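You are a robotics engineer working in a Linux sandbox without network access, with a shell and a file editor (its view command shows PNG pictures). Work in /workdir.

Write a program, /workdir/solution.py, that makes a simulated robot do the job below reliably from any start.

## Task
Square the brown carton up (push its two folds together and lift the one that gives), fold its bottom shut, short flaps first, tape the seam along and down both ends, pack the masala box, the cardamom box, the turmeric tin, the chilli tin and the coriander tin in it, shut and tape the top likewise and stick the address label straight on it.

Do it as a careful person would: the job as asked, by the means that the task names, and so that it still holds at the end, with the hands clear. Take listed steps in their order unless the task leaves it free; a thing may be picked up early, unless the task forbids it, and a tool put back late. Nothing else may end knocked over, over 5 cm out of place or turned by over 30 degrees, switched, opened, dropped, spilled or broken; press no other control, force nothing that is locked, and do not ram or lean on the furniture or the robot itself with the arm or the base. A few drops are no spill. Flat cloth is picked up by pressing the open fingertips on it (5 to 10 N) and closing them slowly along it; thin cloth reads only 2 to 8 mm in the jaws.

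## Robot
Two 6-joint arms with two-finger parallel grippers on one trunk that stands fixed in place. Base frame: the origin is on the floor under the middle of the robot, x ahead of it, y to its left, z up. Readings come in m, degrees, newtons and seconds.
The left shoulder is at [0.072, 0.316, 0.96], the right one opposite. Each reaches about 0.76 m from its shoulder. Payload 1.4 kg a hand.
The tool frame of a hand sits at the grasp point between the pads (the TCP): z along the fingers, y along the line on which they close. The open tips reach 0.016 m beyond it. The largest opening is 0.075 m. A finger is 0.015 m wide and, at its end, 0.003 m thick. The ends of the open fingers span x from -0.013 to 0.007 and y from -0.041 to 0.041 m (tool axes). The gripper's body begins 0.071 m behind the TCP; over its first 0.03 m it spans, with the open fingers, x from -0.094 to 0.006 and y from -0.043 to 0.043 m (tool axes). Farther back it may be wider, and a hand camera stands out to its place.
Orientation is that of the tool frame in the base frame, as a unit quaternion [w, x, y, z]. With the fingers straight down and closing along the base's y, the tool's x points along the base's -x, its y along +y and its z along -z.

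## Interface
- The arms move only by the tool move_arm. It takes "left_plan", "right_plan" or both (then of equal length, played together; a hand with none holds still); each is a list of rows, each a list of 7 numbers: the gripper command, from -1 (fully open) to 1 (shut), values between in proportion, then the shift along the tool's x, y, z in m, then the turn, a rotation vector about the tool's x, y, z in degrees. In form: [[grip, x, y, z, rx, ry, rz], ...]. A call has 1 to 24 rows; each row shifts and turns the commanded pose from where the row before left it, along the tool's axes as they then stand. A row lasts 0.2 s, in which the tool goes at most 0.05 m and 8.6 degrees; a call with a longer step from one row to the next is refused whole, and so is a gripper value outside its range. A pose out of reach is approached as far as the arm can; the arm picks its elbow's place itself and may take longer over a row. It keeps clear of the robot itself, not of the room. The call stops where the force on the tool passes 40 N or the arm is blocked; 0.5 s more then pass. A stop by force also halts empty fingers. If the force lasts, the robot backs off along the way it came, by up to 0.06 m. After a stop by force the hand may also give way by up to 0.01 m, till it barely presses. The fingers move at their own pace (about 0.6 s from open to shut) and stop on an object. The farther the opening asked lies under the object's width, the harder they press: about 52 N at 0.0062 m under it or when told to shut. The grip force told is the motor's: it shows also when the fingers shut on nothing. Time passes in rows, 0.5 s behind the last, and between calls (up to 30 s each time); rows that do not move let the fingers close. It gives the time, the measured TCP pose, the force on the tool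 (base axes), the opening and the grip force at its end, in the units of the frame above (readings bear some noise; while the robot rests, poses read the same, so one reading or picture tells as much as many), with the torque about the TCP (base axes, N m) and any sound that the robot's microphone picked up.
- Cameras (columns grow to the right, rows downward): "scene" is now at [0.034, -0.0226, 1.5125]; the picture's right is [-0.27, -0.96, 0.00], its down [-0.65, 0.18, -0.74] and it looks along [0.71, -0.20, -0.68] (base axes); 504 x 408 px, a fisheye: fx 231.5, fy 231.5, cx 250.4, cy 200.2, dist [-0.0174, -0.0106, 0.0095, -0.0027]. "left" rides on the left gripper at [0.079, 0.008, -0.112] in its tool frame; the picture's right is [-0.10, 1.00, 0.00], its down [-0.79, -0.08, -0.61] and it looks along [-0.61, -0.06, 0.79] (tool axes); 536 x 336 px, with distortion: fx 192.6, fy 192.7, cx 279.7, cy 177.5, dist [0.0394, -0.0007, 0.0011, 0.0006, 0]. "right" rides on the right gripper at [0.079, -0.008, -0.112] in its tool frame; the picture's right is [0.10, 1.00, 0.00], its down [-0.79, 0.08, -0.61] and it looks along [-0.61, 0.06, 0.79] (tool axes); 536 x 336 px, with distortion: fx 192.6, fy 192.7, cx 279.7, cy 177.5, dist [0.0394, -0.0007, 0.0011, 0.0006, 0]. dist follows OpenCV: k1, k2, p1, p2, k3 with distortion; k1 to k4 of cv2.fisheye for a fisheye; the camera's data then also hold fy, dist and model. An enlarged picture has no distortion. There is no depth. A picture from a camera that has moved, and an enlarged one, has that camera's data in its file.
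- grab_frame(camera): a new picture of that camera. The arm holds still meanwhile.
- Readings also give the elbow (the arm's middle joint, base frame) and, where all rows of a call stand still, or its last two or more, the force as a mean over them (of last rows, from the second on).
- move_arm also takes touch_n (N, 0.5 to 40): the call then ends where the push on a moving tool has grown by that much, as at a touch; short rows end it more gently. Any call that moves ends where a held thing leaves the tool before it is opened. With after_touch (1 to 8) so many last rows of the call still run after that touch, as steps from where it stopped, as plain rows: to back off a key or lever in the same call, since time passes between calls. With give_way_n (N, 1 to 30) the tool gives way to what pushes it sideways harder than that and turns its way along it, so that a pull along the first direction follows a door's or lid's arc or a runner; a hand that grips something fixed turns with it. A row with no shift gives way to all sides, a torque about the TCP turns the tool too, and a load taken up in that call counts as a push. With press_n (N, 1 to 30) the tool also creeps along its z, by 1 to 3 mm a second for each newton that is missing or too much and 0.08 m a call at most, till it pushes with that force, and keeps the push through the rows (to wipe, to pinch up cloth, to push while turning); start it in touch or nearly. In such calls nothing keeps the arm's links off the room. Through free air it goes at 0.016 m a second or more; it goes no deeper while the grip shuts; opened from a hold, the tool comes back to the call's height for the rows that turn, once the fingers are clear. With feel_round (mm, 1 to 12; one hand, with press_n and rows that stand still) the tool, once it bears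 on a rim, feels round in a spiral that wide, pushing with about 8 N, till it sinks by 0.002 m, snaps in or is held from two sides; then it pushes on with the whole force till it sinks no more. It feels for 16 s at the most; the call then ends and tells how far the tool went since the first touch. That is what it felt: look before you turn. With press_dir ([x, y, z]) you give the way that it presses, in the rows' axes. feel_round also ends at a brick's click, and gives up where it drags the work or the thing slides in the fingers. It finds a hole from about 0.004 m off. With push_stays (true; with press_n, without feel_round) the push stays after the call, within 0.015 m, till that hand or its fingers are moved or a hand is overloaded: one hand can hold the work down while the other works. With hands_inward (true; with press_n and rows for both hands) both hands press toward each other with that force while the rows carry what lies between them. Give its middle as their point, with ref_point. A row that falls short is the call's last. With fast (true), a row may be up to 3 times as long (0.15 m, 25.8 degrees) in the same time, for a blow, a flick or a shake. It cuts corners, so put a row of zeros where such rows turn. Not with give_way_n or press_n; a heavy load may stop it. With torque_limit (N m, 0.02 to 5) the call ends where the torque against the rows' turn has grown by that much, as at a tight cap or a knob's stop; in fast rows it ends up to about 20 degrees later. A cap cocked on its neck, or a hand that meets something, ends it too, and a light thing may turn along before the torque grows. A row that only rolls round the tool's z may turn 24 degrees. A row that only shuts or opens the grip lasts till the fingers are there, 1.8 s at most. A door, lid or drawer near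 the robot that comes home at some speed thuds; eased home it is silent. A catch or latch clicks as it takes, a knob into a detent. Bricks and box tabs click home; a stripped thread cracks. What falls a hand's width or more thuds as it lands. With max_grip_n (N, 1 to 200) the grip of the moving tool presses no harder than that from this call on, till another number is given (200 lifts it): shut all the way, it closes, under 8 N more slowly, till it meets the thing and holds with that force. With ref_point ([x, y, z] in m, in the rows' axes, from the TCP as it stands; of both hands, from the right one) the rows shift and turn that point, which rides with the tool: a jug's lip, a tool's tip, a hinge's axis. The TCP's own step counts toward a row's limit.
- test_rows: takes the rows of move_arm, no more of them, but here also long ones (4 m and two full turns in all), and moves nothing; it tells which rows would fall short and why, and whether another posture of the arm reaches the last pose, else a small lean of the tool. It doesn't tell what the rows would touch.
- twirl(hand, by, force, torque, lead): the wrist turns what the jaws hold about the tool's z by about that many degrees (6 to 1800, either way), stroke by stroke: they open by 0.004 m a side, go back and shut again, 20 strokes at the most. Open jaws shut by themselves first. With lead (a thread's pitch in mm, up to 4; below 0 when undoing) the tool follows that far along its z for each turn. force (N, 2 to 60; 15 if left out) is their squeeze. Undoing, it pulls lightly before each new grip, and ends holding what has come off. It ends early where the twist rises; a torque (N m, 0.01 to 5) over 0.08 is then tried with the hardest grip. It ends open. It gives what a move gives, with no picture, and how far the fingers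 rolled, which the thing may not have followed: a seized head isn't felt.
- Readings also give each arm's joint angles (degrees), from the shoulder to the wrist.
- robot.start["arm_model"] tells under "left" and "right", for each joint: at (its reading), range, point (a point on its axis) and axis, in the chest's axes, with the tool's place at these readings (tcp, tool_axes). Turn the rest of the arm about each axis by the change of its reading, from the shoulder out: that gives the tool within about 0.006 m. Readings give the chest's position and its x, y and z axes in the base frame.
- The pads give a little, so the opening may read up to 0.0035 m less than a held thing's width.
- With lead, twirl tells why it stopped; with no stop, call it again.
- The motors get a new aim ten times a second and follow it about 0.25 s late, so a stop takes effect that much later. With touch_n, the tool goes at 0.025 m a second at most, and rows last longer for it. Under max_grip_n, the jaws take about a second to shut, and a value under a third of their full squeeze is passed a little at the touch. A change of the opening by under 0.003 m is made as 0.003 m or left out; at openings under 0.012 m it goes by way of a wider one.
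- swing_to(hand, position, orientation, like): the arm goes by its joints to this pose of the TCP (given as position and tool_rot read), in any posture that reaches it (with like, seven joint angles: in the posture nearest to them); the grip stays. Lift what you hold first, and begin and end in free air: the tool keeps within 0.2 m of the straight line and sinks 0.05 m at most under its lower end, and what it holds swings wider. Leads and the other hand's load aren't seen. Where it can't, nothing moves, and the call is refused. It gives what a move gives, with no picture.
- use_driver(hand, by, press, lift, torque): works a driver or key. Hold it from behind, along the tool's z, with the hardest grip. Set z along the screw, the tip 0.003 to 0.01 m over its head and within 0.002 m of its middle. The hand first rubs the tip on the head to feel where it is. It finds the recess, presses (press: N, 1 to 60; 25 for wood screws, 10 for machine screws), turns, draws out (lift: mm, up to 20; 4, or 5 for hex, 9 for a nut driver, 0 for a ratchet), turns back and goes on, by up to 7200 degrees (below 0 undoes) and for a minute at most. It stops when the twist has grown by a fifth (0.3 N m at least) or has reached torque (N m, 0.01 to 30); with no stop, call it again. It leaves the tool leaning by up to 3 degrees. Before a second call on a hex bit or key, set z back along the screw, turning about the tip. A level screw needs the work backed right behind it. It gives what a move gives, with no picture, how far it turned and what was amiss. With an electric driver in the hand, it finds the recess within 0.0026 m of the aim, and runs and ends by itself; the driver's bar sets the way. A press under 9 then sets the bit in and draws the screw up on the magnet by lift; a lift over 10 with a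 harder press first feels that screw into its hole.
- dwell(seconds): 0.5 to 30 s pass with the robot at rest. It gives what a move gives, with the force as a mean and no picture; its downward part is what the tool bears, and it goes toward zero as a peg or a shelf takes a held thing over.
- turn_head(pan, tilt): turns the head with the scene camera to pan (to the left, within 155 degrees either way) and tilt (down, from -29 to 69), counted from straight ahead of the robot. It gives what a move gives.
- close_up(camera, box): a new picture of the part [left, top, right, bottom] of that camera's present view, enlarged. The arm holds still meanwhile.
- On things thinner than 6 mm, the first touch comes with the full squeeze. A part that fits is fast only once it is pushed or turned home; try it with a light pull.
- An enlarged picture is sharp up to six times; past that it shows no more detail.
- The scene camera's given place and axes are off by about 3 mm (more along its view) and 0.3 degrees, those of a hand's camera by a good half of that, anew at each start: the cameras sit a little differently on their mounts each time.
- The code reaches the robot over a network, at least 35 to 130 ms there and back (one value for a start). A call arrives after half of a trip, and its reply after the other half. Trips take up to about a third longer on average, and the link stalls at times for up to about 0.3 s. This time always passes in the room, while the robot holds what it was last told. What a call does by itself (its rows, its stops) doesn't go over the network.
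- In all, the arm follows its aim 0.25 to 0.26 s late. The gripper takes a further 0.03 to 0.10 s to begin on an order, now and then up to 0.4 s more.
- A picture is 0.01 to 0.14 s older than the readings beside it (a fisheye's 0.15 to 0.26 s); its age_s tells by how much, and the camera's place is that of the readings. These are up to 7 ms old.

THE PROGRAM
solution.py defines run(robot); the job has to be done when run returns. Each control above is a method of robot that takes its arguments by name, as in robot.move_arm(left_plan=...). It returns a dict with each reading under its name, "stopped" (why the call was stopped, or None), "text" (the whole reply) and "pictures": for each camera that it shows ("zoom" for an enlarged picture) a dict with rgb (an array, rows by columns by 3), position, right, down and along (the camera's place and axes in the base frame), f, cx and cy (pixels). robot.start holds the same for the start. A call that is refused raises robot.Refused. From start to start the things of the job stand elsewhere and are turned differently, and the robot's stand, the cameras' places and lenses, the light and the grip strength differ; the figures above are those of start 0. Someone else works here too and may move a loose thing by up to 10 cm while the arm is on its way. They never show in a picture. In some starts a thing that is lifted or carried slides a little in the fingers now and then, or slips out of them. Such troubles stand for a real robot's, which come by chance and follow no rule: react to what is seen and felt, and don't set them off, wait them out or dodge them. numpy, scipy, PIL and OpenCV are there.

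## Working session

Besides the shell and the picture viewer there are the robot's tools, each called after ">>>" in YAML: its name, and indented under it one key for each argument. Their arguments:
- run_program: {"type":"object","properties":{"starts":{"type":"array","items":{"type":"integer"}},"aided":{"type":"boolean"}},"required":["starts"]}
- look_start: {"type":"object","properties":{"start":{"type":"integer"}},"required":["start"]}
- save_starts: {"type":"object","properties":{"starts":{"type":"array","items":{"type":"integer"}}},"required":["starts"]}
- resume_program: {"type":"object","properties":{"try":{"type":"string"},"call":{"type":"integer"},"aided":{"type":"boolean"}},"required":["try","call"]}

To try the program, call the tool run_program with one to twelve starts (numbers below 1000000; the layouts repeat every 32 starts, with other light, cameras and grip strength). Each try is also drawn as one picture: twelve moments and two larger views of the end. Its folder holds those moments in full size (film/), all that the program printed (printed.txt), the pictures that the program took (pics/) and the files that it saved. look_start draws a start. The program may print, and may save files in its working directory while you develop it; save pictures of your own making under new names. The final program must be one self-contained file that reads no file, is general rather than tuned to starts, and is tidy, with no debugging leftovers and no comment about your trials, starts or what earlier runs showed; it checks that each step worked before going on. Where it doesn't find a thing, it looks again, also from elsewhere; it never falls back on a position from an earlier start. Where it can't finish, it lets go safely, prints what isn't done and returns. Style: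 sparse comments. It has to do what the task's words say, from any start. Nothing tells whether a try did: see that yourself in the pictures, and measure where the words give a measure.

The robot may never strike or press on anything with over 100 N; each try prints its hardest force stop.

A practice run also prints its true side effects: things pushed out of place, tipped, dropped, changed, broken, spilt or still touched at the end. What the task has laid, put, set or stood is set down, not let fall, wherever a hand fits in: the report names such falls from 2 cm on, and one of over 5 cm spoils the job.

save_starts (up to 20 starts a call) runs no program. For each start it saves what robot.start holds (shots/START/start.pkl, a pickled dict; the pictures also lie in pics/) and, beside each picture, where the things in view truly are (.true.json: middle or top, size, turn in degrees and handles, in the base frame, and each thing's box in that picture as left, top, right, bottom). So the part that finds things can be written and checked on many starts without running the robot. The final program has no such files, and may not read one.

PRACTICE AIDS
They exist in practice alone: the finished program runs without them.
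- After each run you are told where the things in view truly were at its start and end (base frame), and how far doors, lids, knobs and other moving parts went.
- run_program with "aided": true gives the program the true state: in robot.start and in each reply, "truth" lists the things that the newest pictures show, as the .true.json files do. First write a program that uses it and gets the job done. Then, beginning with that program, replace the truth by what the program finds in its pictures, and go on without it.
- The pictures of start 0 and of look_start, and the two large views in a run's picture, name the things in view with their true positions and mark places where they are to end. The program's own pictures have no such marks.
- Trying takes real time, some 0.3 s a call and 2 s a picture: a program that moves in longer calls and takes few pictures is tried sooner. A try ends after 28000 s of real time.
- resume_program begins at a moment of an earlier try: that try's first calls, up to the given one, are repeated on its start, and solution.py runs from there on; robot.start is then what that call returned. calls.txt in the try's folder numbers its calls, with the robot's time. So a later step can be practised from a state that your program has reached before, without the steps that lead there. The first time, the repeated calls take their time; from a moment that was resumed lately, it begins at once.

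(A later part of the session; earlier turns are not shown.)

```bash
cd /workdir; ls dev; wc -l dev/*.py; ls runs/060_start28 | head -50
```

```text
base.py
boxlib.py
calib0.py
dbg.py
e1.py
e10.py
e11.py
e12.py
e13.py
e14.py
e15.py
e16.py
e17.py
e18.py
e19.py
e2.py
e20.py
e21.py
e22.py
e23.py
e24.py
e25.py
e26.py
e27.py
e28.py
e29.py
e3.py
e30.py
e31.py
e4.py
e5.py
e6.py
e7.py
e8.py
e9.py
flaplib.py
gunlib.py
job.py
kin.py
lay.py
mk.sh
off.py
ov.py
t1.py
t10.py
t11.py
t12.py
t13.py
t2.py
t3.py
t4.py
t5.py
t6.py
t7.py
t8.py
t9.py
tapelib.py
truthsee.py
   341 dev/base.py
    34 dev/boxlib.py
    27 dev/calib0.py
    88 dev/dbg.py
    34 dev/e1.py
    45 dev/e10.py
    15 dev/e11.py
    19 dev/e12.py
    28 dev/e13.py
    26 dev/e14.py
    20 dev/e15.py
    16 dev/e16.py
    16 dev/e17.py
    21 dev/e18.py
    39 dev/e19.py
    22 dev/e2.py
    46 dev/e20.py
    30 dev/e21.py
    32 dev/e22.py
    26 dev/e23.py
    32 dev/e24.py
    27 dev/e25.py
     7 dev/e26.py
    20 dev/e27.py
    33 dev/e28.py
    18 dev/e29.py
    22 dev/e3.py
    18 dev/e30.py
    18 dev/e31.py
    16 dev/e4.py
    34 dev/e5.py
    19 dev/e6.py
    31 dev/e7.py
    13 dev/e8.py
    22 dev/e9.py
    32 dev/flaplib.py
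    23 dev/gunlib.py
   194 dev/job.py
    25 dev/kin.py
    27 dev/lay.py
    10 dev/off.py
    16 dev/ov.py
     4 dev/t1.py
    19 dev/t10.py
    22 dev/t11.py
    19 dev/t12.py
    21 dev/t13.py
    22 dev/t2.py
    27 dev/t3.py
    25 dev/t4.py
    14 dev/t5.py
    20 dev/t6.py
    21 dev/t7.py
    15 dev/t8.py
    16 dev/t9.py
    21 dev/tapelib.py
    30 dev/truthsee.py
  1878 total
calls.txt
film
film.png
p01_look.pkl
p01_look.png
p02_lay.pkl
p02_lay.png
p03_lay.pkl
p03_lay.png
p04_lay.pkl
p04_lay.png
p05_lay.pkl
p05_lay.png
p06_lay.pkl
p06_lay.png
p07_press.pkl
p07_press.png
p08_open.pkl
p08_open.png
p09_open.pkl
p09_open.png
p10_back.pkl
p10_back.png
p11_away.pkl
p11_away.png
p12_done.pkl
p12_done.png
pics
printed.txt
solution.py
state.pkl
```

```bash
cd /workdir/dev; cat base.py
```

```text
from functools import lru_cache

import numpy as np
import cv2
from scipy.spatial.transform import Rotation as Rot
from scipy.optimize import least_squares

TABLE = 0.74
X, Y, Z = np.eye(3)
SWEEP = np.array([1.0, 1.0, 0.8, 0.5, 0.5, 0.3])
STIFFNESS = np.array([350.0, 350.0, 350.0, 10.0, 11.0, 10.0])


def vec(*a):
    return np.array(a, float)


def unit(v):
    v = np.asarray(v, float)
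    return v / np.linalg.norm(v)


def rot(axis, deg):
    return Rot.from_rotvec(unit(axis) * np.radians(deg)).as_matrix()


def turn_between(Ra, Rb):
    return Rot.from_matrix(Ra.T @ Rb).as_rotvec(degrees=True)


def tool(z, x):
    """Tool frame with the fingers along z and the camera on the side of x."""
    z = unit(z)
    x = unit(np.asarray(x, float) - z * np.dot(x, z))
    return np.column_stack([x, np.cross(z, x), z])


def down(yaw=0.0):
    return rot(Z, yaw) @ tool(-Z, -X)


def wrap(a, period=360.0):
    return (a + period / 2) % period - period / 2


class Chain:
    def __init__(self, model, chest):
        used = [0, 1, 3, 4, 5, 6]
        self.at = np.radians(np.array(model['at'])[used])
        self.limits = np.radians(np.array(model['range'])[used])
        self.points = np.array(model['point'])[used] + chest
        self.axes = np.array([unit(a) for a in np.array(model['axis'])[used]])
        self.cross = [np.cross(np.eye(3), a) for a in self.axes]
        self.tcp = np.array(model['tcp']) + chest
        self.R = Rot.from_matrix(np.array(model['tool_axes']).T).as_matrix()

    def fk(self, q):
        R, t, P, A = np.eye(3), np.zeros(3), [], []
        for i in range(6):
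            P.append(R @ self.points[i] + t)
            A.append(R @ self.axes[i])
            a, K = q[i] - self.at[i], self.cross[i]
            r = np.eye(3) + np.sin(a) * K + (1 - np.cos(a)) * K @ K
            t = t + R @ (self.points[i] - r @ self.points[i])
            R = R @ r
        return R @ self.tcp + t, R @ self.R, np.array(P), np.array(A)

    def many(self, Q):
        """Tool positions, orientations and joint points for rows of joint angles."""
        R, t, P = np.tile(np.eye(3), (len(Q), 1, 1)), np.zeros((len(Q), 3)), []
        for i in range(6):
            P.append(R @ self.points[i] + t)
            a, K = (Q[:, i] - self.at[i])[:, None, None], self.cross[i]
            R = R @ (np.eye(3) + np.sin(a) * K + (1 - np.cos(a)) * (K @ K))
            t = P[-1] - R @ self.points[i]
        return R @ self.tcp + t, R @ self.R, P

    def ik(self, p, R, q, steps=40):
        """Joint angles nearest to q, and their margin to the limits in degrees (below 0: out of reach)."""
        q = np.array(q, float)
        for _ in range(steps):
            pc, Rc, P, A = self.fk(q)
            e = np.r_[p - pc, 0.2 * Rot.from_matrix(R @ Rc.T).as_rotvec()]
            if np.linalg.norm(e) < 2e-4:
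                return q, np.degrees(np.minimum(q - self.limits[:, 0], self.limits[:, 1] - q).min())
            J = np.vstack([np.cross(A, pc - P).T, 0.2 * A.T])
            d = J.T @ np.linalg.solve(J @ J.T + 1e-4 * np.eye(6), e)
            q = q + d * min(1.0, 0.4 / np.abs(d).max())
        return q, -99.0


class Arm:
    def __init__(self, name, start):
        self.name = name
        self.side = 1 if name == 'left' else -1
        self.chain = Chain(start['arm_model'][name], np.array(start['chest position']))
        self.load = np.zeros((0, 4))
        self.read(start)
        self.resync()
        self.grip = 1.0 if self.squeeze > 5 else opening(self.gap)

    def read(self, r):
        n = self.name
        w, x, y, z = r[n + '_tool_rot']
        self.p = np.array(r[n + '_position'])
        self.R = Rot.from_quat([x, y, z, w]).as_matrix()
        self.q = np.radians(np.array(r[n + '_joint angles'])[[0, 1, 3, 4, 5, 6]])
        self.force = np.array(r.get(n + '_mean force', r[n + '_contact_force']))
        self.torque = np.array(r[n + '_wrist_torque'])
        self.gap = r[n + '_finger_gap']
        self.squeeze = r[n + '_gripper_force']

    def resync(self):
        self.cp, self.cR = self.sent = self.p, self.R
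        self.trim, self.twist = np.zeros(3), np.eye(3)

    def balls(self, Q, gap):
        """Centres and radii of balls that cover arm, hand and load, for rows of joint angles."""
        p, R, P = self.chain.many(np.atleast_2d(Q))
        hand = np.vstack([hand_spheres(gap), self.load])
        joints = (p + R @ vec(-0.044, 0, -0.185), P[3], P[2], P[1])
        links = [np.linspace(a, b, n, axis=1) for a, b, n in zip(joints, joints[1:], (3, 7, 7))]
        centres = np.concatenate([p[:, None] + hand[:, :3] @ R.transpose(0, 2, 1)] + links, axis=1)
        return centres, np.r_[hand[:, 3], np.full(17, 0.038)]

    def loaded(self, p, R, *pushes):
        """The command under which the soft arm rests at p, R while it exerts each (force, at point)."""
        q, _ = self.chain.ik(p, R, self.q)
        _, _, P, A = self.chain.fk(q)
        tau = sum(np.cross(A, at - P) @ force for force, at in pushes)
        return self.chain.fk(q + tau / STIFFNESS)[:2]


def opening(gap):
    return float(np.clip(1 - 2 * gap / 0.075, -1, 1))


class Body:
    def __init__(self, robot):
        self.robot = robot
        self.L, self.R = Arm('left', robot.start), Arm('right', robot.start)
        self.last = robot.start
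        self.heard = []
        self.blocks = {'table': [(vec(0.7, 0, TABLE - 0.1), np.eye(3), vec(1.0, 2.0, 0.2))],
                       'trunk': [(vec(0.0, 0, 1.1), np.eye(3), vec(0.14, 0.12, 1.0))]}
        self.dice = np.random.default_rng(0)

    def take(self, r):
        if 'left_position' in r:
            self.L.read(r)
            self.R.read(r)
            self.last = r
            self.heard += str(r.get('heard', '')).split(', ')
        return r

    def move(self, paths, step=0.035, turn=7.5, rest=0, **options):
        """Plays waypoints (position, orientation, grip) of one or both arms in step. Tells why it stopped, if it did."""
        rows = {a: [] for a in paths}
        wanted = {a: (a.cp, a.cR, a.grip) for a in paths}
        now = {a: (*a.sent, a.grip) for a in paths}
        for k in range(max(len(w) for w in paths.values())):
            goal = {}
            for a, way in paths.items():
                w = list(way[min(k, len(way) - 1)]) + [None, None]
                p, R, g = wanted[a] = tuple(wanted[a][i] if w[i] is None else w[i] for i in range(3))
                goal[a] = (p + a.trim, a.twist @ R, g)
            n = max(1, *(int(np.ceil(max(np.linalg.norm(goal[a][0] - now[a][0]) / step,
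                                         np.linalg.norm(turn_between(now[a][1], goal[a][1])) / turn) - 1e-6))
                         for a in paths))
            for a in paths:
                (p0, R0, _), (p1, R1, g) = now[a], goal[a]
                d = turn_between(R0, R1) / n
                for i in range(n):
                    Ri = R0 @ Rot.from_rotvec(d * i, degrees=True).as_matrix()
                    rows[a].append([float(v) for v in (g, *(Ri.T @ (p1 - p0) / n), *d)])
            now = goal
        for a in paths:
            rows[a] += [[float(now[a][2])] + [0.0] * 6] * rest
        total = len(next(iter(rows.values())))
        size = int(np.ceil(total / np.ceil(total / 24)))
        for i in range(0, total, size):
            r = self.take(self.robot.move_arm(**{a.name + '_plan': rows[a][i:i + size] for a in paths}, **options))
            why = r['stopped'] or next((k for k in r if 'out of reach' in k), None)
            if why:
                for a in paths:
                    a.resync()
                    a.grip = rows[a][i][0]
                return why
        for a in paths:
            a.cp, a.cR, a.grip = np.array(wanted[a][0]), np.array(wanted[a][1]), wanted[a][2]
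            a.sent = now[a][:2]
        return None

    def settle(self, *arms, pose=None, within=0.002):
        """Trims the commands till the soft arms read the wanted poses."""
        for _ in range(3):
            off = {a: pose or (a.cp, a.cR) for a in arms}
            off = {a: (p, R) for a, (p, R) in off.items()
                   if np.linalg.norm(p - a.p) > within or np.linalg.norm(turn_between(a.R, R)) > 1.2}
            if not off:
                return
            for a, (p, R) in off.items():
                a.trim = a.trim + p - a.p
                a.twist = a.twist @ R @ a.R.T
            self.move({a: [(None,)] for a in off}, rest=1)

    def other(self, arm):
        return self.R if arm is self.L else self.L

    def room(self, arm, Q, gap, beside=None, ignore=()):
        """How far the arm stays from the things and from the other arm, for rows of joint angles."""
        c, r = arm.balls(Q, gap)
        blocks = [k for name, ks in self.blocks.items() if name not in ignore for k in ks]
        least = np.min([(outside(c, *k) - r).min(1) for k in blocks], axis=0)
        other = self.other(arm)
        c2, r2 = other.balls(other.q if beside is None else beside, other.gap)
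        d = (c ** 2).sum(2)[:, :, None] + (c2 ** 2).sum(2)[:, None] - 2 * c @ c2.transpose(0, 2, 1)
        return np.minimum(least, (np.sqrt(np.maximum(d, 0)) - r[:, None] - r2).min((1, 2)))

    def route(self, arm, goal, gap, wide=0.028):
        """Joint corners of a short way to the goal that keeps off everything known."""
        ends = np.array([arm.q, goal])
        tight = self.room(arm, ends, gap) - 0.004
        tips = arm.chain.many(ends)[0]

        def lack(way):
            Q = np.vstack([np.linspace(a, b, 2 + int(np.abs(b - a).max() / 0.07)) for a, b in zip(way, way[1:])])
            near = np.linalg.norm(arm.chain.many(Q)[0][:, None] - tips, axis=2)
            return (np.minimum(wide, (tight + 0.2 * near).min(1)) - self.room(arm, Q, gap)).max()

        def cost(way):
            return 400 * max(lack(way), 0) + sum(np.linalg.norm((b - a) * SWEEP) for a, b in zip(way, way[1:]))

        if lack(ends) <= 0:
            return ends
        low, high = (arm.chain.limits + vec(0.12, -0.12)).T
        lifts = [np.radians([0, -a, -e, 0, 0, 0]) for a in (0, 10, 25) for e in (0, 15, 30)]
        ways = [np.array([ends[0], *np.clip(ends + d, low, high), ends[1]]) for d in lifts]
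        best, way = min(((cost(w), w) for w in ways), key=lambda cw: cw[0])
        for k in range(400):
            if k >= 40 and k % 20 == 0 and lack(way) <= 0.001:
                break
            trial = way.copy()
            moved = self.dice.choice([[1, 0], [0, 1], [1, 1]])[:, None] * self.dice.normal(0, self.dice.choice([0.05, 0.15, 0.4]), 6)
            trial[1:3] = np.clip(trial[1:3] + moved, low, high)
            c = cost(trial)
            if c < best:
                best, way = c, trial
        return way

    def travel(self, goals, **options):
        """Takes arms through free air to poses (position, orientation and grip, if that changes)."""
        for a, (p, R, *grip) in goals.items():
            q, margin = solve(a, p, R)
            gap = max(a.gap, 0.0375 * (1 - grip[0])) if grip else a.gap
            way = self.route(a, q, gap)
            Q = np.vstack([np.linspace(u, v, 2 + int(np.abs(v - u).max() / 0.17))[1:] for u, v in zip(way, way[1:])])
            a.trim, a.twist = np.zeros(3), np.eye(3)
            poses = list(zip(*a.chain.many(Q)[:2]))[:-1] + [(p, R)]
            why = self.move({a: [(*w, *grip) for w in poses]}, **{'step': 0.045, 'turn': 8.4, **options})
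            if why:
                return why

    def go(self, arm, p=None, R=None, grip=None, **options):
        return self.move({arm: [(p, R, grip)]}, **options)

    def head(self, pan, tilt):
        self.take(self.robot.turn_head(pan=pan, tilt=tilt))

    def frame(self, camera):
        return View(self.robot.grab_frame(camera=camera)['pictures'][camera])


def solve(arm, p, R):
    heading = -arm.side * np.arctan2(p[1] - 0.3 * arm.side, p[0] - 0.06)
    best = (None, -1e9)
    for j4, j6 in ((30, 0), (30, 80), (30, -80), (-20, 0)):
        q, m = arm.chain.ik(p, R, np.r_[heading, np.radians([35, 80, j4, 90, j6])])
        if m > best[1]:
            best = (q, m)
        if m > 0:
            break
    return best


class View:
    def __init__(self, pic):
        self.rgb = np.asarray(pic['rgb'])
        self.o = np.array(pic['position'], float)
        self.R = Rot.from_matrix(np.column_stack([pic['right'], pic['down'], pic['along']])).as_matrix()
        self.K = np.array([[pic['f'], 0, pic['cx']], [0, pic.get('fy', pic['f']), pic['cy']], [0, 0, 1.0]])
        self.fisheye = pic.get('model') == 'fisheye'
        self.dist = np.array(pic.get('dist', np.zeros(5)), float)

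    def project(self, points):
        c = (np.asarray(points, float) - self.o) @ self.R
        flat = c.reshape(-1, 3)
        k = self.dist
        if self.fisheye:
            r = np.hypot(flat[:, 0], flat[:, 1]) + 1e-12
            t = np.arctan2(r, flat[:, 2])
            s = t * (1 + k[0] * t ** 2 + k[1] * t ** 4 + k[2] * t ** 6 + k[3] * t ** 8) / r
            u, v = flat[:, 0] * s, flat[:, 1] * s
        else:
            x, y = (flat[:, :2] / np.maximum(flat[:, 2:], 1e-3)).T
            r2 = np.minimum(x * x + y * y, 9.0)
            s = 1 + k[0] * r2 + k[1] * r2 ** 2
            u = x * s + 2 * k[2] * x * y + k[3] * (r2 + 2 * x * x)
            v = y * s + k[2] * (r2 + 2 * y * y) + 2 * k[3] * x * y
        uv = np.stack([u * self.K[0, 0] + self.K[0, 2], v * self.K[1, 1] + self.K[1, 2]], -1)
        return uv.reshape(c.shape[:-1] + (2,))

    def rays(self, uv):
        uv = np.asarray(uv, float)
        undo = cv2.fisheye.undistortPoints if self.fisheye else cv2.undistortPoints
        n = undo(uv.reshape(-1, 1, 2), self.K, self.dist).reshape(-1, 2)
        return (np.c_[n, np.ones(len(n))] @ self.R.T).reshape(uv.shape[:-1] + (3,))

    def on_plane(self, uv, z):
        d = self.rays(uv)
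        return self.o + d * (z - self.o[2]) / d[..., 2:]


@lru_cache(64)
def hand_spheres(gap):
    """Rows of x, y, z, radius in the tool frame."""
    s = []
    for z, thick in ((0.013, 0.003), (0.004, 0.006), (-0.008, 0.009), (-0.022, 0.013), (-0.038, 0.019), (-0.055, 0.026)):
        r, back = thick / 2, -0.005 - 1.26 * (0.015 - z)
        for x in np.linspace(0.006 - r, back + r, 2 + int(-back / 0.015)):
            s += [(x, side * (gap / 2 + r), z, r) for side in (-1, 1)]
    s += [(x, y, -0.083, 0.012) for x in np.linspace(-0.085, -0.006, 6) for y in np.linspace(-0.035, 0.035, 5)]
    s += [(-0.044, 0, z, 0.032) for z in (-0.115, -0.14, -0.165)]
    s += [(0.08, 0, -0.125, 0.019), (0.055, 0, -0.13, 0.013), (0.03, 0, -0.13, 0.013), (0.005, 0, -0.13, 0.013)]
    return np.array(s)


def outside(points, middle, axes, size):
    """Signed distance of points from a block."""
    d = np.abs((points - middle) @ axes) - np.asarray(size) / 2
    return np.linalg.norm(np.maximum(d, 0), axis=-1) + np.minimum(d.max(-1), 0)
```

```bash
cd /workdir/dev; cat job.py; cat dbg.py truthsee.py mk.sh
```

```text
LENGTH, WIDTH, HEIGHT, FLAP = 0.22, 0.15, 0.101, 0.076
ROLLER = vec(0.1425, -0.0505, 0)
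GUN_AT, GUN_GRIP = vec(-0.047, -0.0178, -0.002), rot(Y, -15) @ tool(-Z, X)


class Failed(Exception):
    pass


def heading(v):
    return np.degrees(np.arctan2(v[1], v[0]))


def sincos(deg):
    return np.sin(np.radians(deg)), np.cos(np.radians(deg))


def pitched(arm, p, R, margin=5):
    """R with the fingers leant outward as far as the arm needs to reach p."""
    axis = np.cross(p - vec(0.06, 0.3 * arm.side, 0), Z)
    return next((Q for Q in (rot(axis, a) @ R for a in range(0, 70, 4)) if solve(arm, p, Q)[1] > margin), R)


class Box:
    """The standing carton: t runs along the seam to the robot's left, n across it away from the robot."""

    def __init__(self, x, y, yaw, rim):
        self.c, self.yaw = vec(x, y, rim), yaw
        self.t = rot(Z, yaw) @ X
        self.n = np.cross(self.t, Z)

    def at(self, s=0.0, w=0.0, h=0.0):
        return self.c + s * self.t + w * self.n + h * Z

    def block(self, above, around=0.0):
        high = self.c[2] + above - TABLE
        return [(self.at(h=above - high / 2), rot(Z, self.yaw), vec(LENGTH + around, WIDTH + around, high))]

    def flap_pose(self, arm, short, angle, face=1, force=0.0):
        """The shut fingertips on the flap of that arm's side, from outside (face 1) or from inside."""
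        t, n = self.t, self.n
        inward = -arm.side * (t if short else n)
        hinge = self.c - inward * (LENGTH if short else WIDTH) / 2
        if short and arm.side > 0:
            R = tool(-Z + np.interp(angle, (30, 120), (0.7, 0.45)) * inward, t)
        elif short:
            R, hinge = tool(-Z + np.interp(angle, (-30, 0, 120), (0.95, 0.75, 0.45)) * n, -n), hinge - 0.015 * n
        elif arm.side > 0:
            R, hinge = tool(-Z + 0.8 * inward - 0.7 * t, t), hinge - np.interp(angle, (0, 45), (0, 0.035)) * t
        else:
            R = tool(-Z + 0.6 * inward - 0.1 * t, t)
        s, k = sincos(angle)
        along, normal = s * inward + k * Z, face * (s * Z - k * inward)
        tip = hinge + 0.056 * along + 0.006 * normal
        if face * angle < 0:
            tip = hinge + FLAP * along - 0.02 * Z - 0.006 * face * inward
        p = tip - 0.016 * R[:, 2]
        return (*arm.loaded(p, R, (-force * normal, tip)), 1) if force else (p, R, 1)

    def bar_pose(self, h):
        """The slanted back of the right fingers level over both short flaps."""
        R = rot(self.t, -5) @ tool(-Z - 0.79 * self.t, -self.t)
        return self.at(-0.058, -0.027, h) - R @ vec(-0.005, 0, 0.016), R, 1


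def reach_flaps(b, box, arms, short, angle, face=1):
    goal = {a: box.flap_pose(a, short, angle, face) for a in arms}
    over = {a: p * vec(1, 1, 0) + (box.c[2] + 0.11) * Z for a, (p, R, _) in goal.items()}
    b.travel({a: (over[a], pitched(a, over[a], goal[a][1]), 1) for a in arms})
    b.settle(*arms, within=0.004)
    b.move({a: [goal[a]] for a in arms}, step=0.02)


def sweep(b, box, arms, short, start, end, face=1, force=0.0):
    angles = np.linspace(start, end, 2 + int(abs(end - start) / 15))[1:]
    b.move({a: [box.flap_pose(a, short, k, face, force) for k in angles] for a in arms}, step=0.016, rest=int(force > 0))


def rise(b, box, *arms):
    b.move({a: [(p := a.cp * vec(1, 1, 0) + (box.c[2] + 0.11) * Z, pitched(a, p, a.cR))] for a in arms})


def shut_flaps(b, box, spread):
    L, R = b.L, b.R
    b.blocks['carton'] = box.block(0.07, 0.1 if spread else 0.01)
    start = -60 if spread else -15
    reach_flaps(b, box, (L, R), True, start)
    sweep(b, box, (L, R), True, start, 125, force=2); tr(b, 'now', 'brown carton')
    sweep(b, box, (L, R), True, 125, 50)
    rise(b, box, L, R)
    reach_flaps(b, box, (L,), False, start)
    b.travel({R: box.bar_pose(0.1)})
    b.move({R: [box.bar_pose(0.05)]})
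    b.settle(R)
    b.move({R: [box.bar_pose(-0.004)]}, step=0.012, rest=1); tr(b, 'now', 'brown carton')
    sweep(b, box, (L,), False, start, 54, force=3); st(b, 'long'); tr(b, 'now', 'brown carton')
    b.move({R: [box.bar_pose(0.055)]}, step=0.025); tr(b, 'now', 'brown carton')
    b.move({R: [box.bar_pose(0.085), box.bar_pose(0.12)], L: [box.flap_pose(L, False, a, 1, 3) for a in (62, 80)]}, step=0.02); tr(b, 'now', 'brown carton')
    b.blocks['carton'] = box.block(0.07, 0.01)
    reach_flaps(b, box, (R,), False, start)
    sweep(b, box, (R,), False, start, 80, force=3); tr(b, 'now', 'brown carton')
    sweep(b, box, (L, R), False, 80, 93, force=3); st(b, 'shut'); tr(b, 'now', 'brown carton')
    sweep(b, box, (L, R), False, 93, 35)
    rise(b, box, L, R); tr(b, 'now', 'brown carton')
    b.blocks['carton'] = box.block(0.055, 0.01)


def gun_balls():
    s = [(x, -0.0178, 0, 0.017) for x in np.linspace(-0.14, -0.03, 6)]
    s += [(0.037 + 0.04 * np.cos(a), 0.0085 + 0.04 * np.sin(a), z, 0.015) for a in np.linspace(0, 6, 12) for z in (-0.015, 0.015)]
    s += [(x, y, z, 0.012) for x, y in ((0.1425, -0.0505), (0.12, -0.04), (0.1, -0.03)) for z in (-0.018, 0.018)]
    return np.array(s)


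def carry(arm, balls, at, grip):
    """Tells the planner of a load whose balls are given in its own frame, in which the tool is at (at, grip)."""
    arm.load = np.c_[(balls[:, :3] - at) @ grip, balls[:, 3]]


def take_gun(b, centre, yaw, at, grip):
    R, G = b.R, rot(Z, yaw)
    p = centre + G @ at
    b.travel({R: (p + 0.06 * Z, G @ grip, -1)})
    b.settle(R); save(b.frame('right'), 'gunover')
    b.go(R, p, step=0.012)
    b.go(R, grip=1, max_grip_n=200); st(b, 'gun', R); save(b.frame('right'), 'gunheld')
    b.blocks.pop('red tape gun', None)
    carry(R, gun_balls(), at, grip)
    b.go(R, p + 0.07 * Z, step=0.02)


def lay_gun(b, centre, yaw, at, grip):
    R, G = b.R, rot(Z, yaw)
    p = centre + G @ at
    b.travel({R: (p + 0.06 * Z, G @ grip)})
    b.settle(R)
    b.go(R, p - 0.002 * Z, step=0.01, rest=1); st(b, 'laid', R)
    b.go(R, grip=-1)
    R.load = np.zeros((0, 4))
    b.go(R, p + 0.07 * Z, step=0.02)
    b.blocks['red tape gun'] = [(centre, G, vec(0.31, 0.125, 0.058))]


class Taping:
    """Steers the gun's roller in the seam's plane: s along the seam, h above the top, lean toward the robot."""

    def __init__(self, b, box):
        self.b, self.box = b, box
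        self.shift = vec(0, 0, 0.005)

    def pose(self, s, h, lean, along=0.0, onto=0.0):
        t, (sin, cos) = self.box.t, sincos(lean)
        G = np.column_stack([-Z * cos - t * sin, Z * sin - t * cos, -self.box.n])
        r = self.box.at(*(self.shift + (s, 0, h)))
        p, R = r + G @ (GUN_AT - ROLLER), G @ GUN_GRIP
        return self.b.R.loaded(p, R, (along * t - onto * Z, r), (5 * Z, r + G @ (0.02 * X - ROLLER)))

    def roller(self):
        R, box = self.b.R, self.box
        r = R.p + R.R @ GUN_GRIP.T @ (ROLLER - GUN_AT) - box.c
        return vec(r @ box.t, r @ box.n, r[2]) - self.shift

    def play(self, *way, step=0.01):
        R = self.b.R
        why = self.b.move({R: [self.pose(*w) for w in way]}, step=step, turn=4, rest=1)
        r = self.roller()
        print(np.round(way[-1], 3).tolist(), (1000 * r).round(), 'F', vec(R.force @ self.box.t, R.force @ self.box.n, R.force[2]).round(), why)
        R.trim = R.trim - 0.5 * r[1] * self.box.n
        return r


def turn_box(b, box, by):
    """Turns the carton to the left on the spot, a fingertip on each long wall."""
    def poses(a, off=0.0):
        now = Box(*box.c[:2], box.yaw + a, box.c[2])
        goal = {}
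        for arm, R in ((b.L, tool(-Z - 0.6 * now.n, now.t)), (b.R, tool(-Z + 0.9 * box.n, -box.n))):
            goal[arm] = (now.at(0.075 * arm.side, (WIDTH / 2 + 0.004 + off) * arm.side, -0.04) - 0.016 * R[:, 2], R, 1)
        return goal

    b.travel(poses(0, 0.035))
    b.settle(b.L, b.R, within=0.004)
    way = [poses(a) for a in np.linspace(0, by, 7)] + [poses(by, 0.035)]
    b.move({a: [w[a] for w in way] for a in (b.L, b.R)}, step=0.018)
    b.blocks['carton'] = Box(*box.c[:2], box.yaw + by, box.c[2]).block(0.01, 0.02)


def pinch_pose(tip, ahead, pitch):
    """Jaws that close on a level sheet, their tips at tip."""
    s, c = sincos(pitch)
    R = tool(s * ahead - c * Z, np.cross(Z, ahead))
    return tip - 0.016 * R[:, 2], R

# ---- development helpers ----
from PIL import Image
import pickle, time
np.set_printoptions(precision=4, suppress=True, linewidth=200)
NPIC = [0]
def save(v, name):
    NPIC[0] += 1
    Image.fromarray(v.rgb if hasattr(v, 'rgb') else v).save('p%02d_%s.png' % (NPIC[0], name))
    if hasattr(v, 'rgb'):
        pickle.dump(v.__dict__, open('p%02d_%s.pkl' % (NPIC[0], name), 'wb'))
def zoomat(b, p, half, name, cam='scene', view=None):
    v = view or getattr(b, 'sceneview', None) if cam == 'scene' else view
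    if v is None:
        v = b.frame(cam)
        if cam == 'scene': b.sceneview = v
    u = v.project(p)
    h, w = v.rgb.shape[:2]
    u = np.clip(u, half, [w - half, h - half])
    r = b.robot.close_up(camera=cam, box=[float(u[0] - half), float(u[1] - half), float(u[0] + half), float(u[1] + half)])
    b.truth = r.get('truth')
    z = View(r['pictures']['zoom']); save(z, name); return z
def st(b, tag, *arms):
    for a in arms or (b.L, b.R):
        print(tag, a.name[0], 't', b.last['t'], 'p', a.p, 'e', (1000 * (a.p - a.cp)).round(1), turn_between(a.cR, a.R).round(1), 'F', a.force, 'gap', a.gap, a.squeeze, b.last['stopped'] or '', b.last.get('sound', '') or '')
def tr(b, *keys, truth=None):
    T = truth or b.last.get('truth') or []
    out = []
    for t in T:
        n = t['name'].replace('brown carton ', '')
        if 'now' in t and (not keys or 'now' in keys):
            out.append('%s=%.0f' % (''.join(w[0] for w in n.split()), t['now']))
        elif any(k == t['name'] for k in keys):
            out.append('%s %s yaw %s tilt %s' % (n, t.get('centre', t.get('top')), t.get('yaw'), t.get('tilt')))
    print('   truth:', '; '.join(sorted(out)))
def thing(b, name):
    for t in b.last.get('truth') or []:
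        if t['name'] == name: return t
_take = Body.take
_KNOWN = ('stopped', 'text', 't', 'truth', 'pictures', 'chest', 'head pan', '_position', '_tool_rot', '_contact_force', '_mean force', '_wrist_torque', '_finger_gap', '_gripper_force', '_joint angles', '_elbow', 'joints allow')
NCALL = [0]
def _logtake(self, r):
    for k in r:
        if k != 't' and not any(s in k for s in _KNOWN if s != 't'):
            print('   [t=%s] %s: %s' % (r.get('t'), k, r[k]))
    if r.get('stopped'): print('   [t=%s] STOP %s' % (r.get('t'), r['stopped']))
    return _take(self, r)
Body.take = _logtake
_KNOWN += ('stops so far',)
def peek(b, p, half=70, name='look', *more):
    zoomat(b, np.array(p), half, name)
    if b.truth:
        b.last['truth'] = b.truth
        tr(b, 'now', 'brown carton', *more)
import glob, copy
STATES = {}
_move = Body.move
def _key(b): return (round(b.last['t'], 2), tuple(b.L.p), tuple(b.R.p))
def _logmove(self, *a, **k):
    r = _move(self, *a, **k)
    STATES[_key(self)] = copy.deepcopy(([(x.cp, x.cR, x.sent, x.trim, x.twist, x.grip) for x in (self.L, self.R)], getattr(self, 'memo', {})))
    pickle.dump(STATES, open('state.pkl', 'wb'))
    return r
Body.move = _logmove
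_init = Body.__init__
def _restore(self, robot):
    _init(self, robot); self.memo = {}
    if self.last['t'] > 0.5:
        me = _key(self); best = (1e9, None, None)
        for f in sorted(glob.glob('/workdir/runs/*/state.pkl'))[::-1][:60]:
            for k, v in pickle.load(open(f, 'rb')).items():
                d = abs(k[0] - me[0]) * 0.002 + np.abs(np.array(k[1:]) - np.array(me[1:])).sum()
                if d < best[0] - 1e-9: best = (d, f, v)
        if best[0] < 0.01:
            arms, self.memo = best[2]
            for x, s in zip((self.L, self.R), arms): x.cp, x.cR, x.sent, x.trim, x.twist, x.grip = s
            return print('restored from', best[1], round(best[0], 4), me[0])
        print('no saved state')
Body.__init__ = _restore

_route = Body.route
def _logroute(self, arm, goal, gap, **k):
    way = _route(self, arm, goal, gap, **k)
    Q = np.vstack([np.linspace(a, b, 2 + int(np.abs(b - a).max() / 0.07)) for a, b in zip(way, way[1:])])
    r = self.room(arm, Q, gap)
    if r.min() < min(r[0], r[-1], 0.015) - 0.006: print('   TIGHT route', arm.name, r[[0, r.argmin(), -1]].round(3))
    return way
Body.route = _logroute
def true_box(b, up):
    peek(b, vec(0.44, 0.02, 0.85), 110)
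    w = thing(b, 'brown carton'); d = rot(Z, w['yaw'] + (-90 if up else 90)) @ X
    c = np.array(w['centre']) + 0.0765 * d
    n = d if d @ vec(0.47, 0.88, 0) > 0 else -d
    box = Box(c[0], c[1], heading(np.cross(Z, n)), 0.841 if up else 0.917); print('box', box.c, round(box.yaw))
    return box
def truthblocks(b, *skip):
    T = {t['name']: t for t in b.last.get('truth') or []}
    for name, size in (('masala box', (0.085, 0.048, 0.036)), ('cardamom box', (0.085, 0.048, 0.036)), ('turmeric tin', (0.054, 0.054, 0.041)), ('chilli tin', (0.054, 0.054, 0.041)),
                       ('coriander tin', (0.054, 0.054, 0.041)), ('red tape gun', (0.31, 0.125, 0.058)), ('label feeder', (0.12, 0.118, 0.075))):
        if name in T and name not in skip: b.blocks[name] = [(np.array(T[name]['centre']), rot(Z, T[name]['yaw']), np.array(size))]
    b.blocks['card'] = [(vec(0.8, 0, 0.87), np.eye(3), vec(0.14, 0.5, 0.26))]
def gunerr(b):
    g = thing(b, 'red tape gun'); R = b.R
    if not g: return print('   gun unseen')
    G = R.R @ GUN_GRIP.T; o = R.p - G @ GUN_AT
    c, h = np.array(g['centre']), np.array(g['handles'][0])
    h0 = o + G @ vec(-0.0927, -0.0178, 0)
    print('   gun err centre', (1000 * (c - o)).round(), 'handle', (1000 * (h - h0)).round(), 'tilt', g['tilt'], g['yaw'], g['foot_top_z'])
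    return (c - o) + ((c - o) - (h - h0)) * 1.1
def look_from(b, arm, eye, target, name):
    cam = vec(0.079, 0.008 * arm.side, -0.112); ax = unit(vec(-0.61, -0.06 * arm.side, 0.79)); best = (-1e9,)
    for off in (0, 15, -15, 25):
        for roll in range(0, 360, 15):
            d = unit(target - eye); R = rot(d, roll) @ Rot.align_vectors([d], [rot(Y, off) @ ax])[0].as_matrix(); p = eye - R @ cam
            q, m = solve(arm, p, R)
            if m > 3: best = max(best, (min(b.room(arm, q, arm.gap)[0], 0.04) - abs(off) * 1e-4, p, R), key=lambda k: k[0])
    if best[0] < 0.005: return print('no view', name, best[0])
    b.travel({arm: best[1:]}); v = b.frame(arm.name); zoomat(b, target, 90, name, cam=arm.name, view=v)
#!/bin/bash
cd /workdir/dev; cat base.py dbg.py "$@" > /workdir/solution.py; python3 -m py_compile /workdir/solution.py
```

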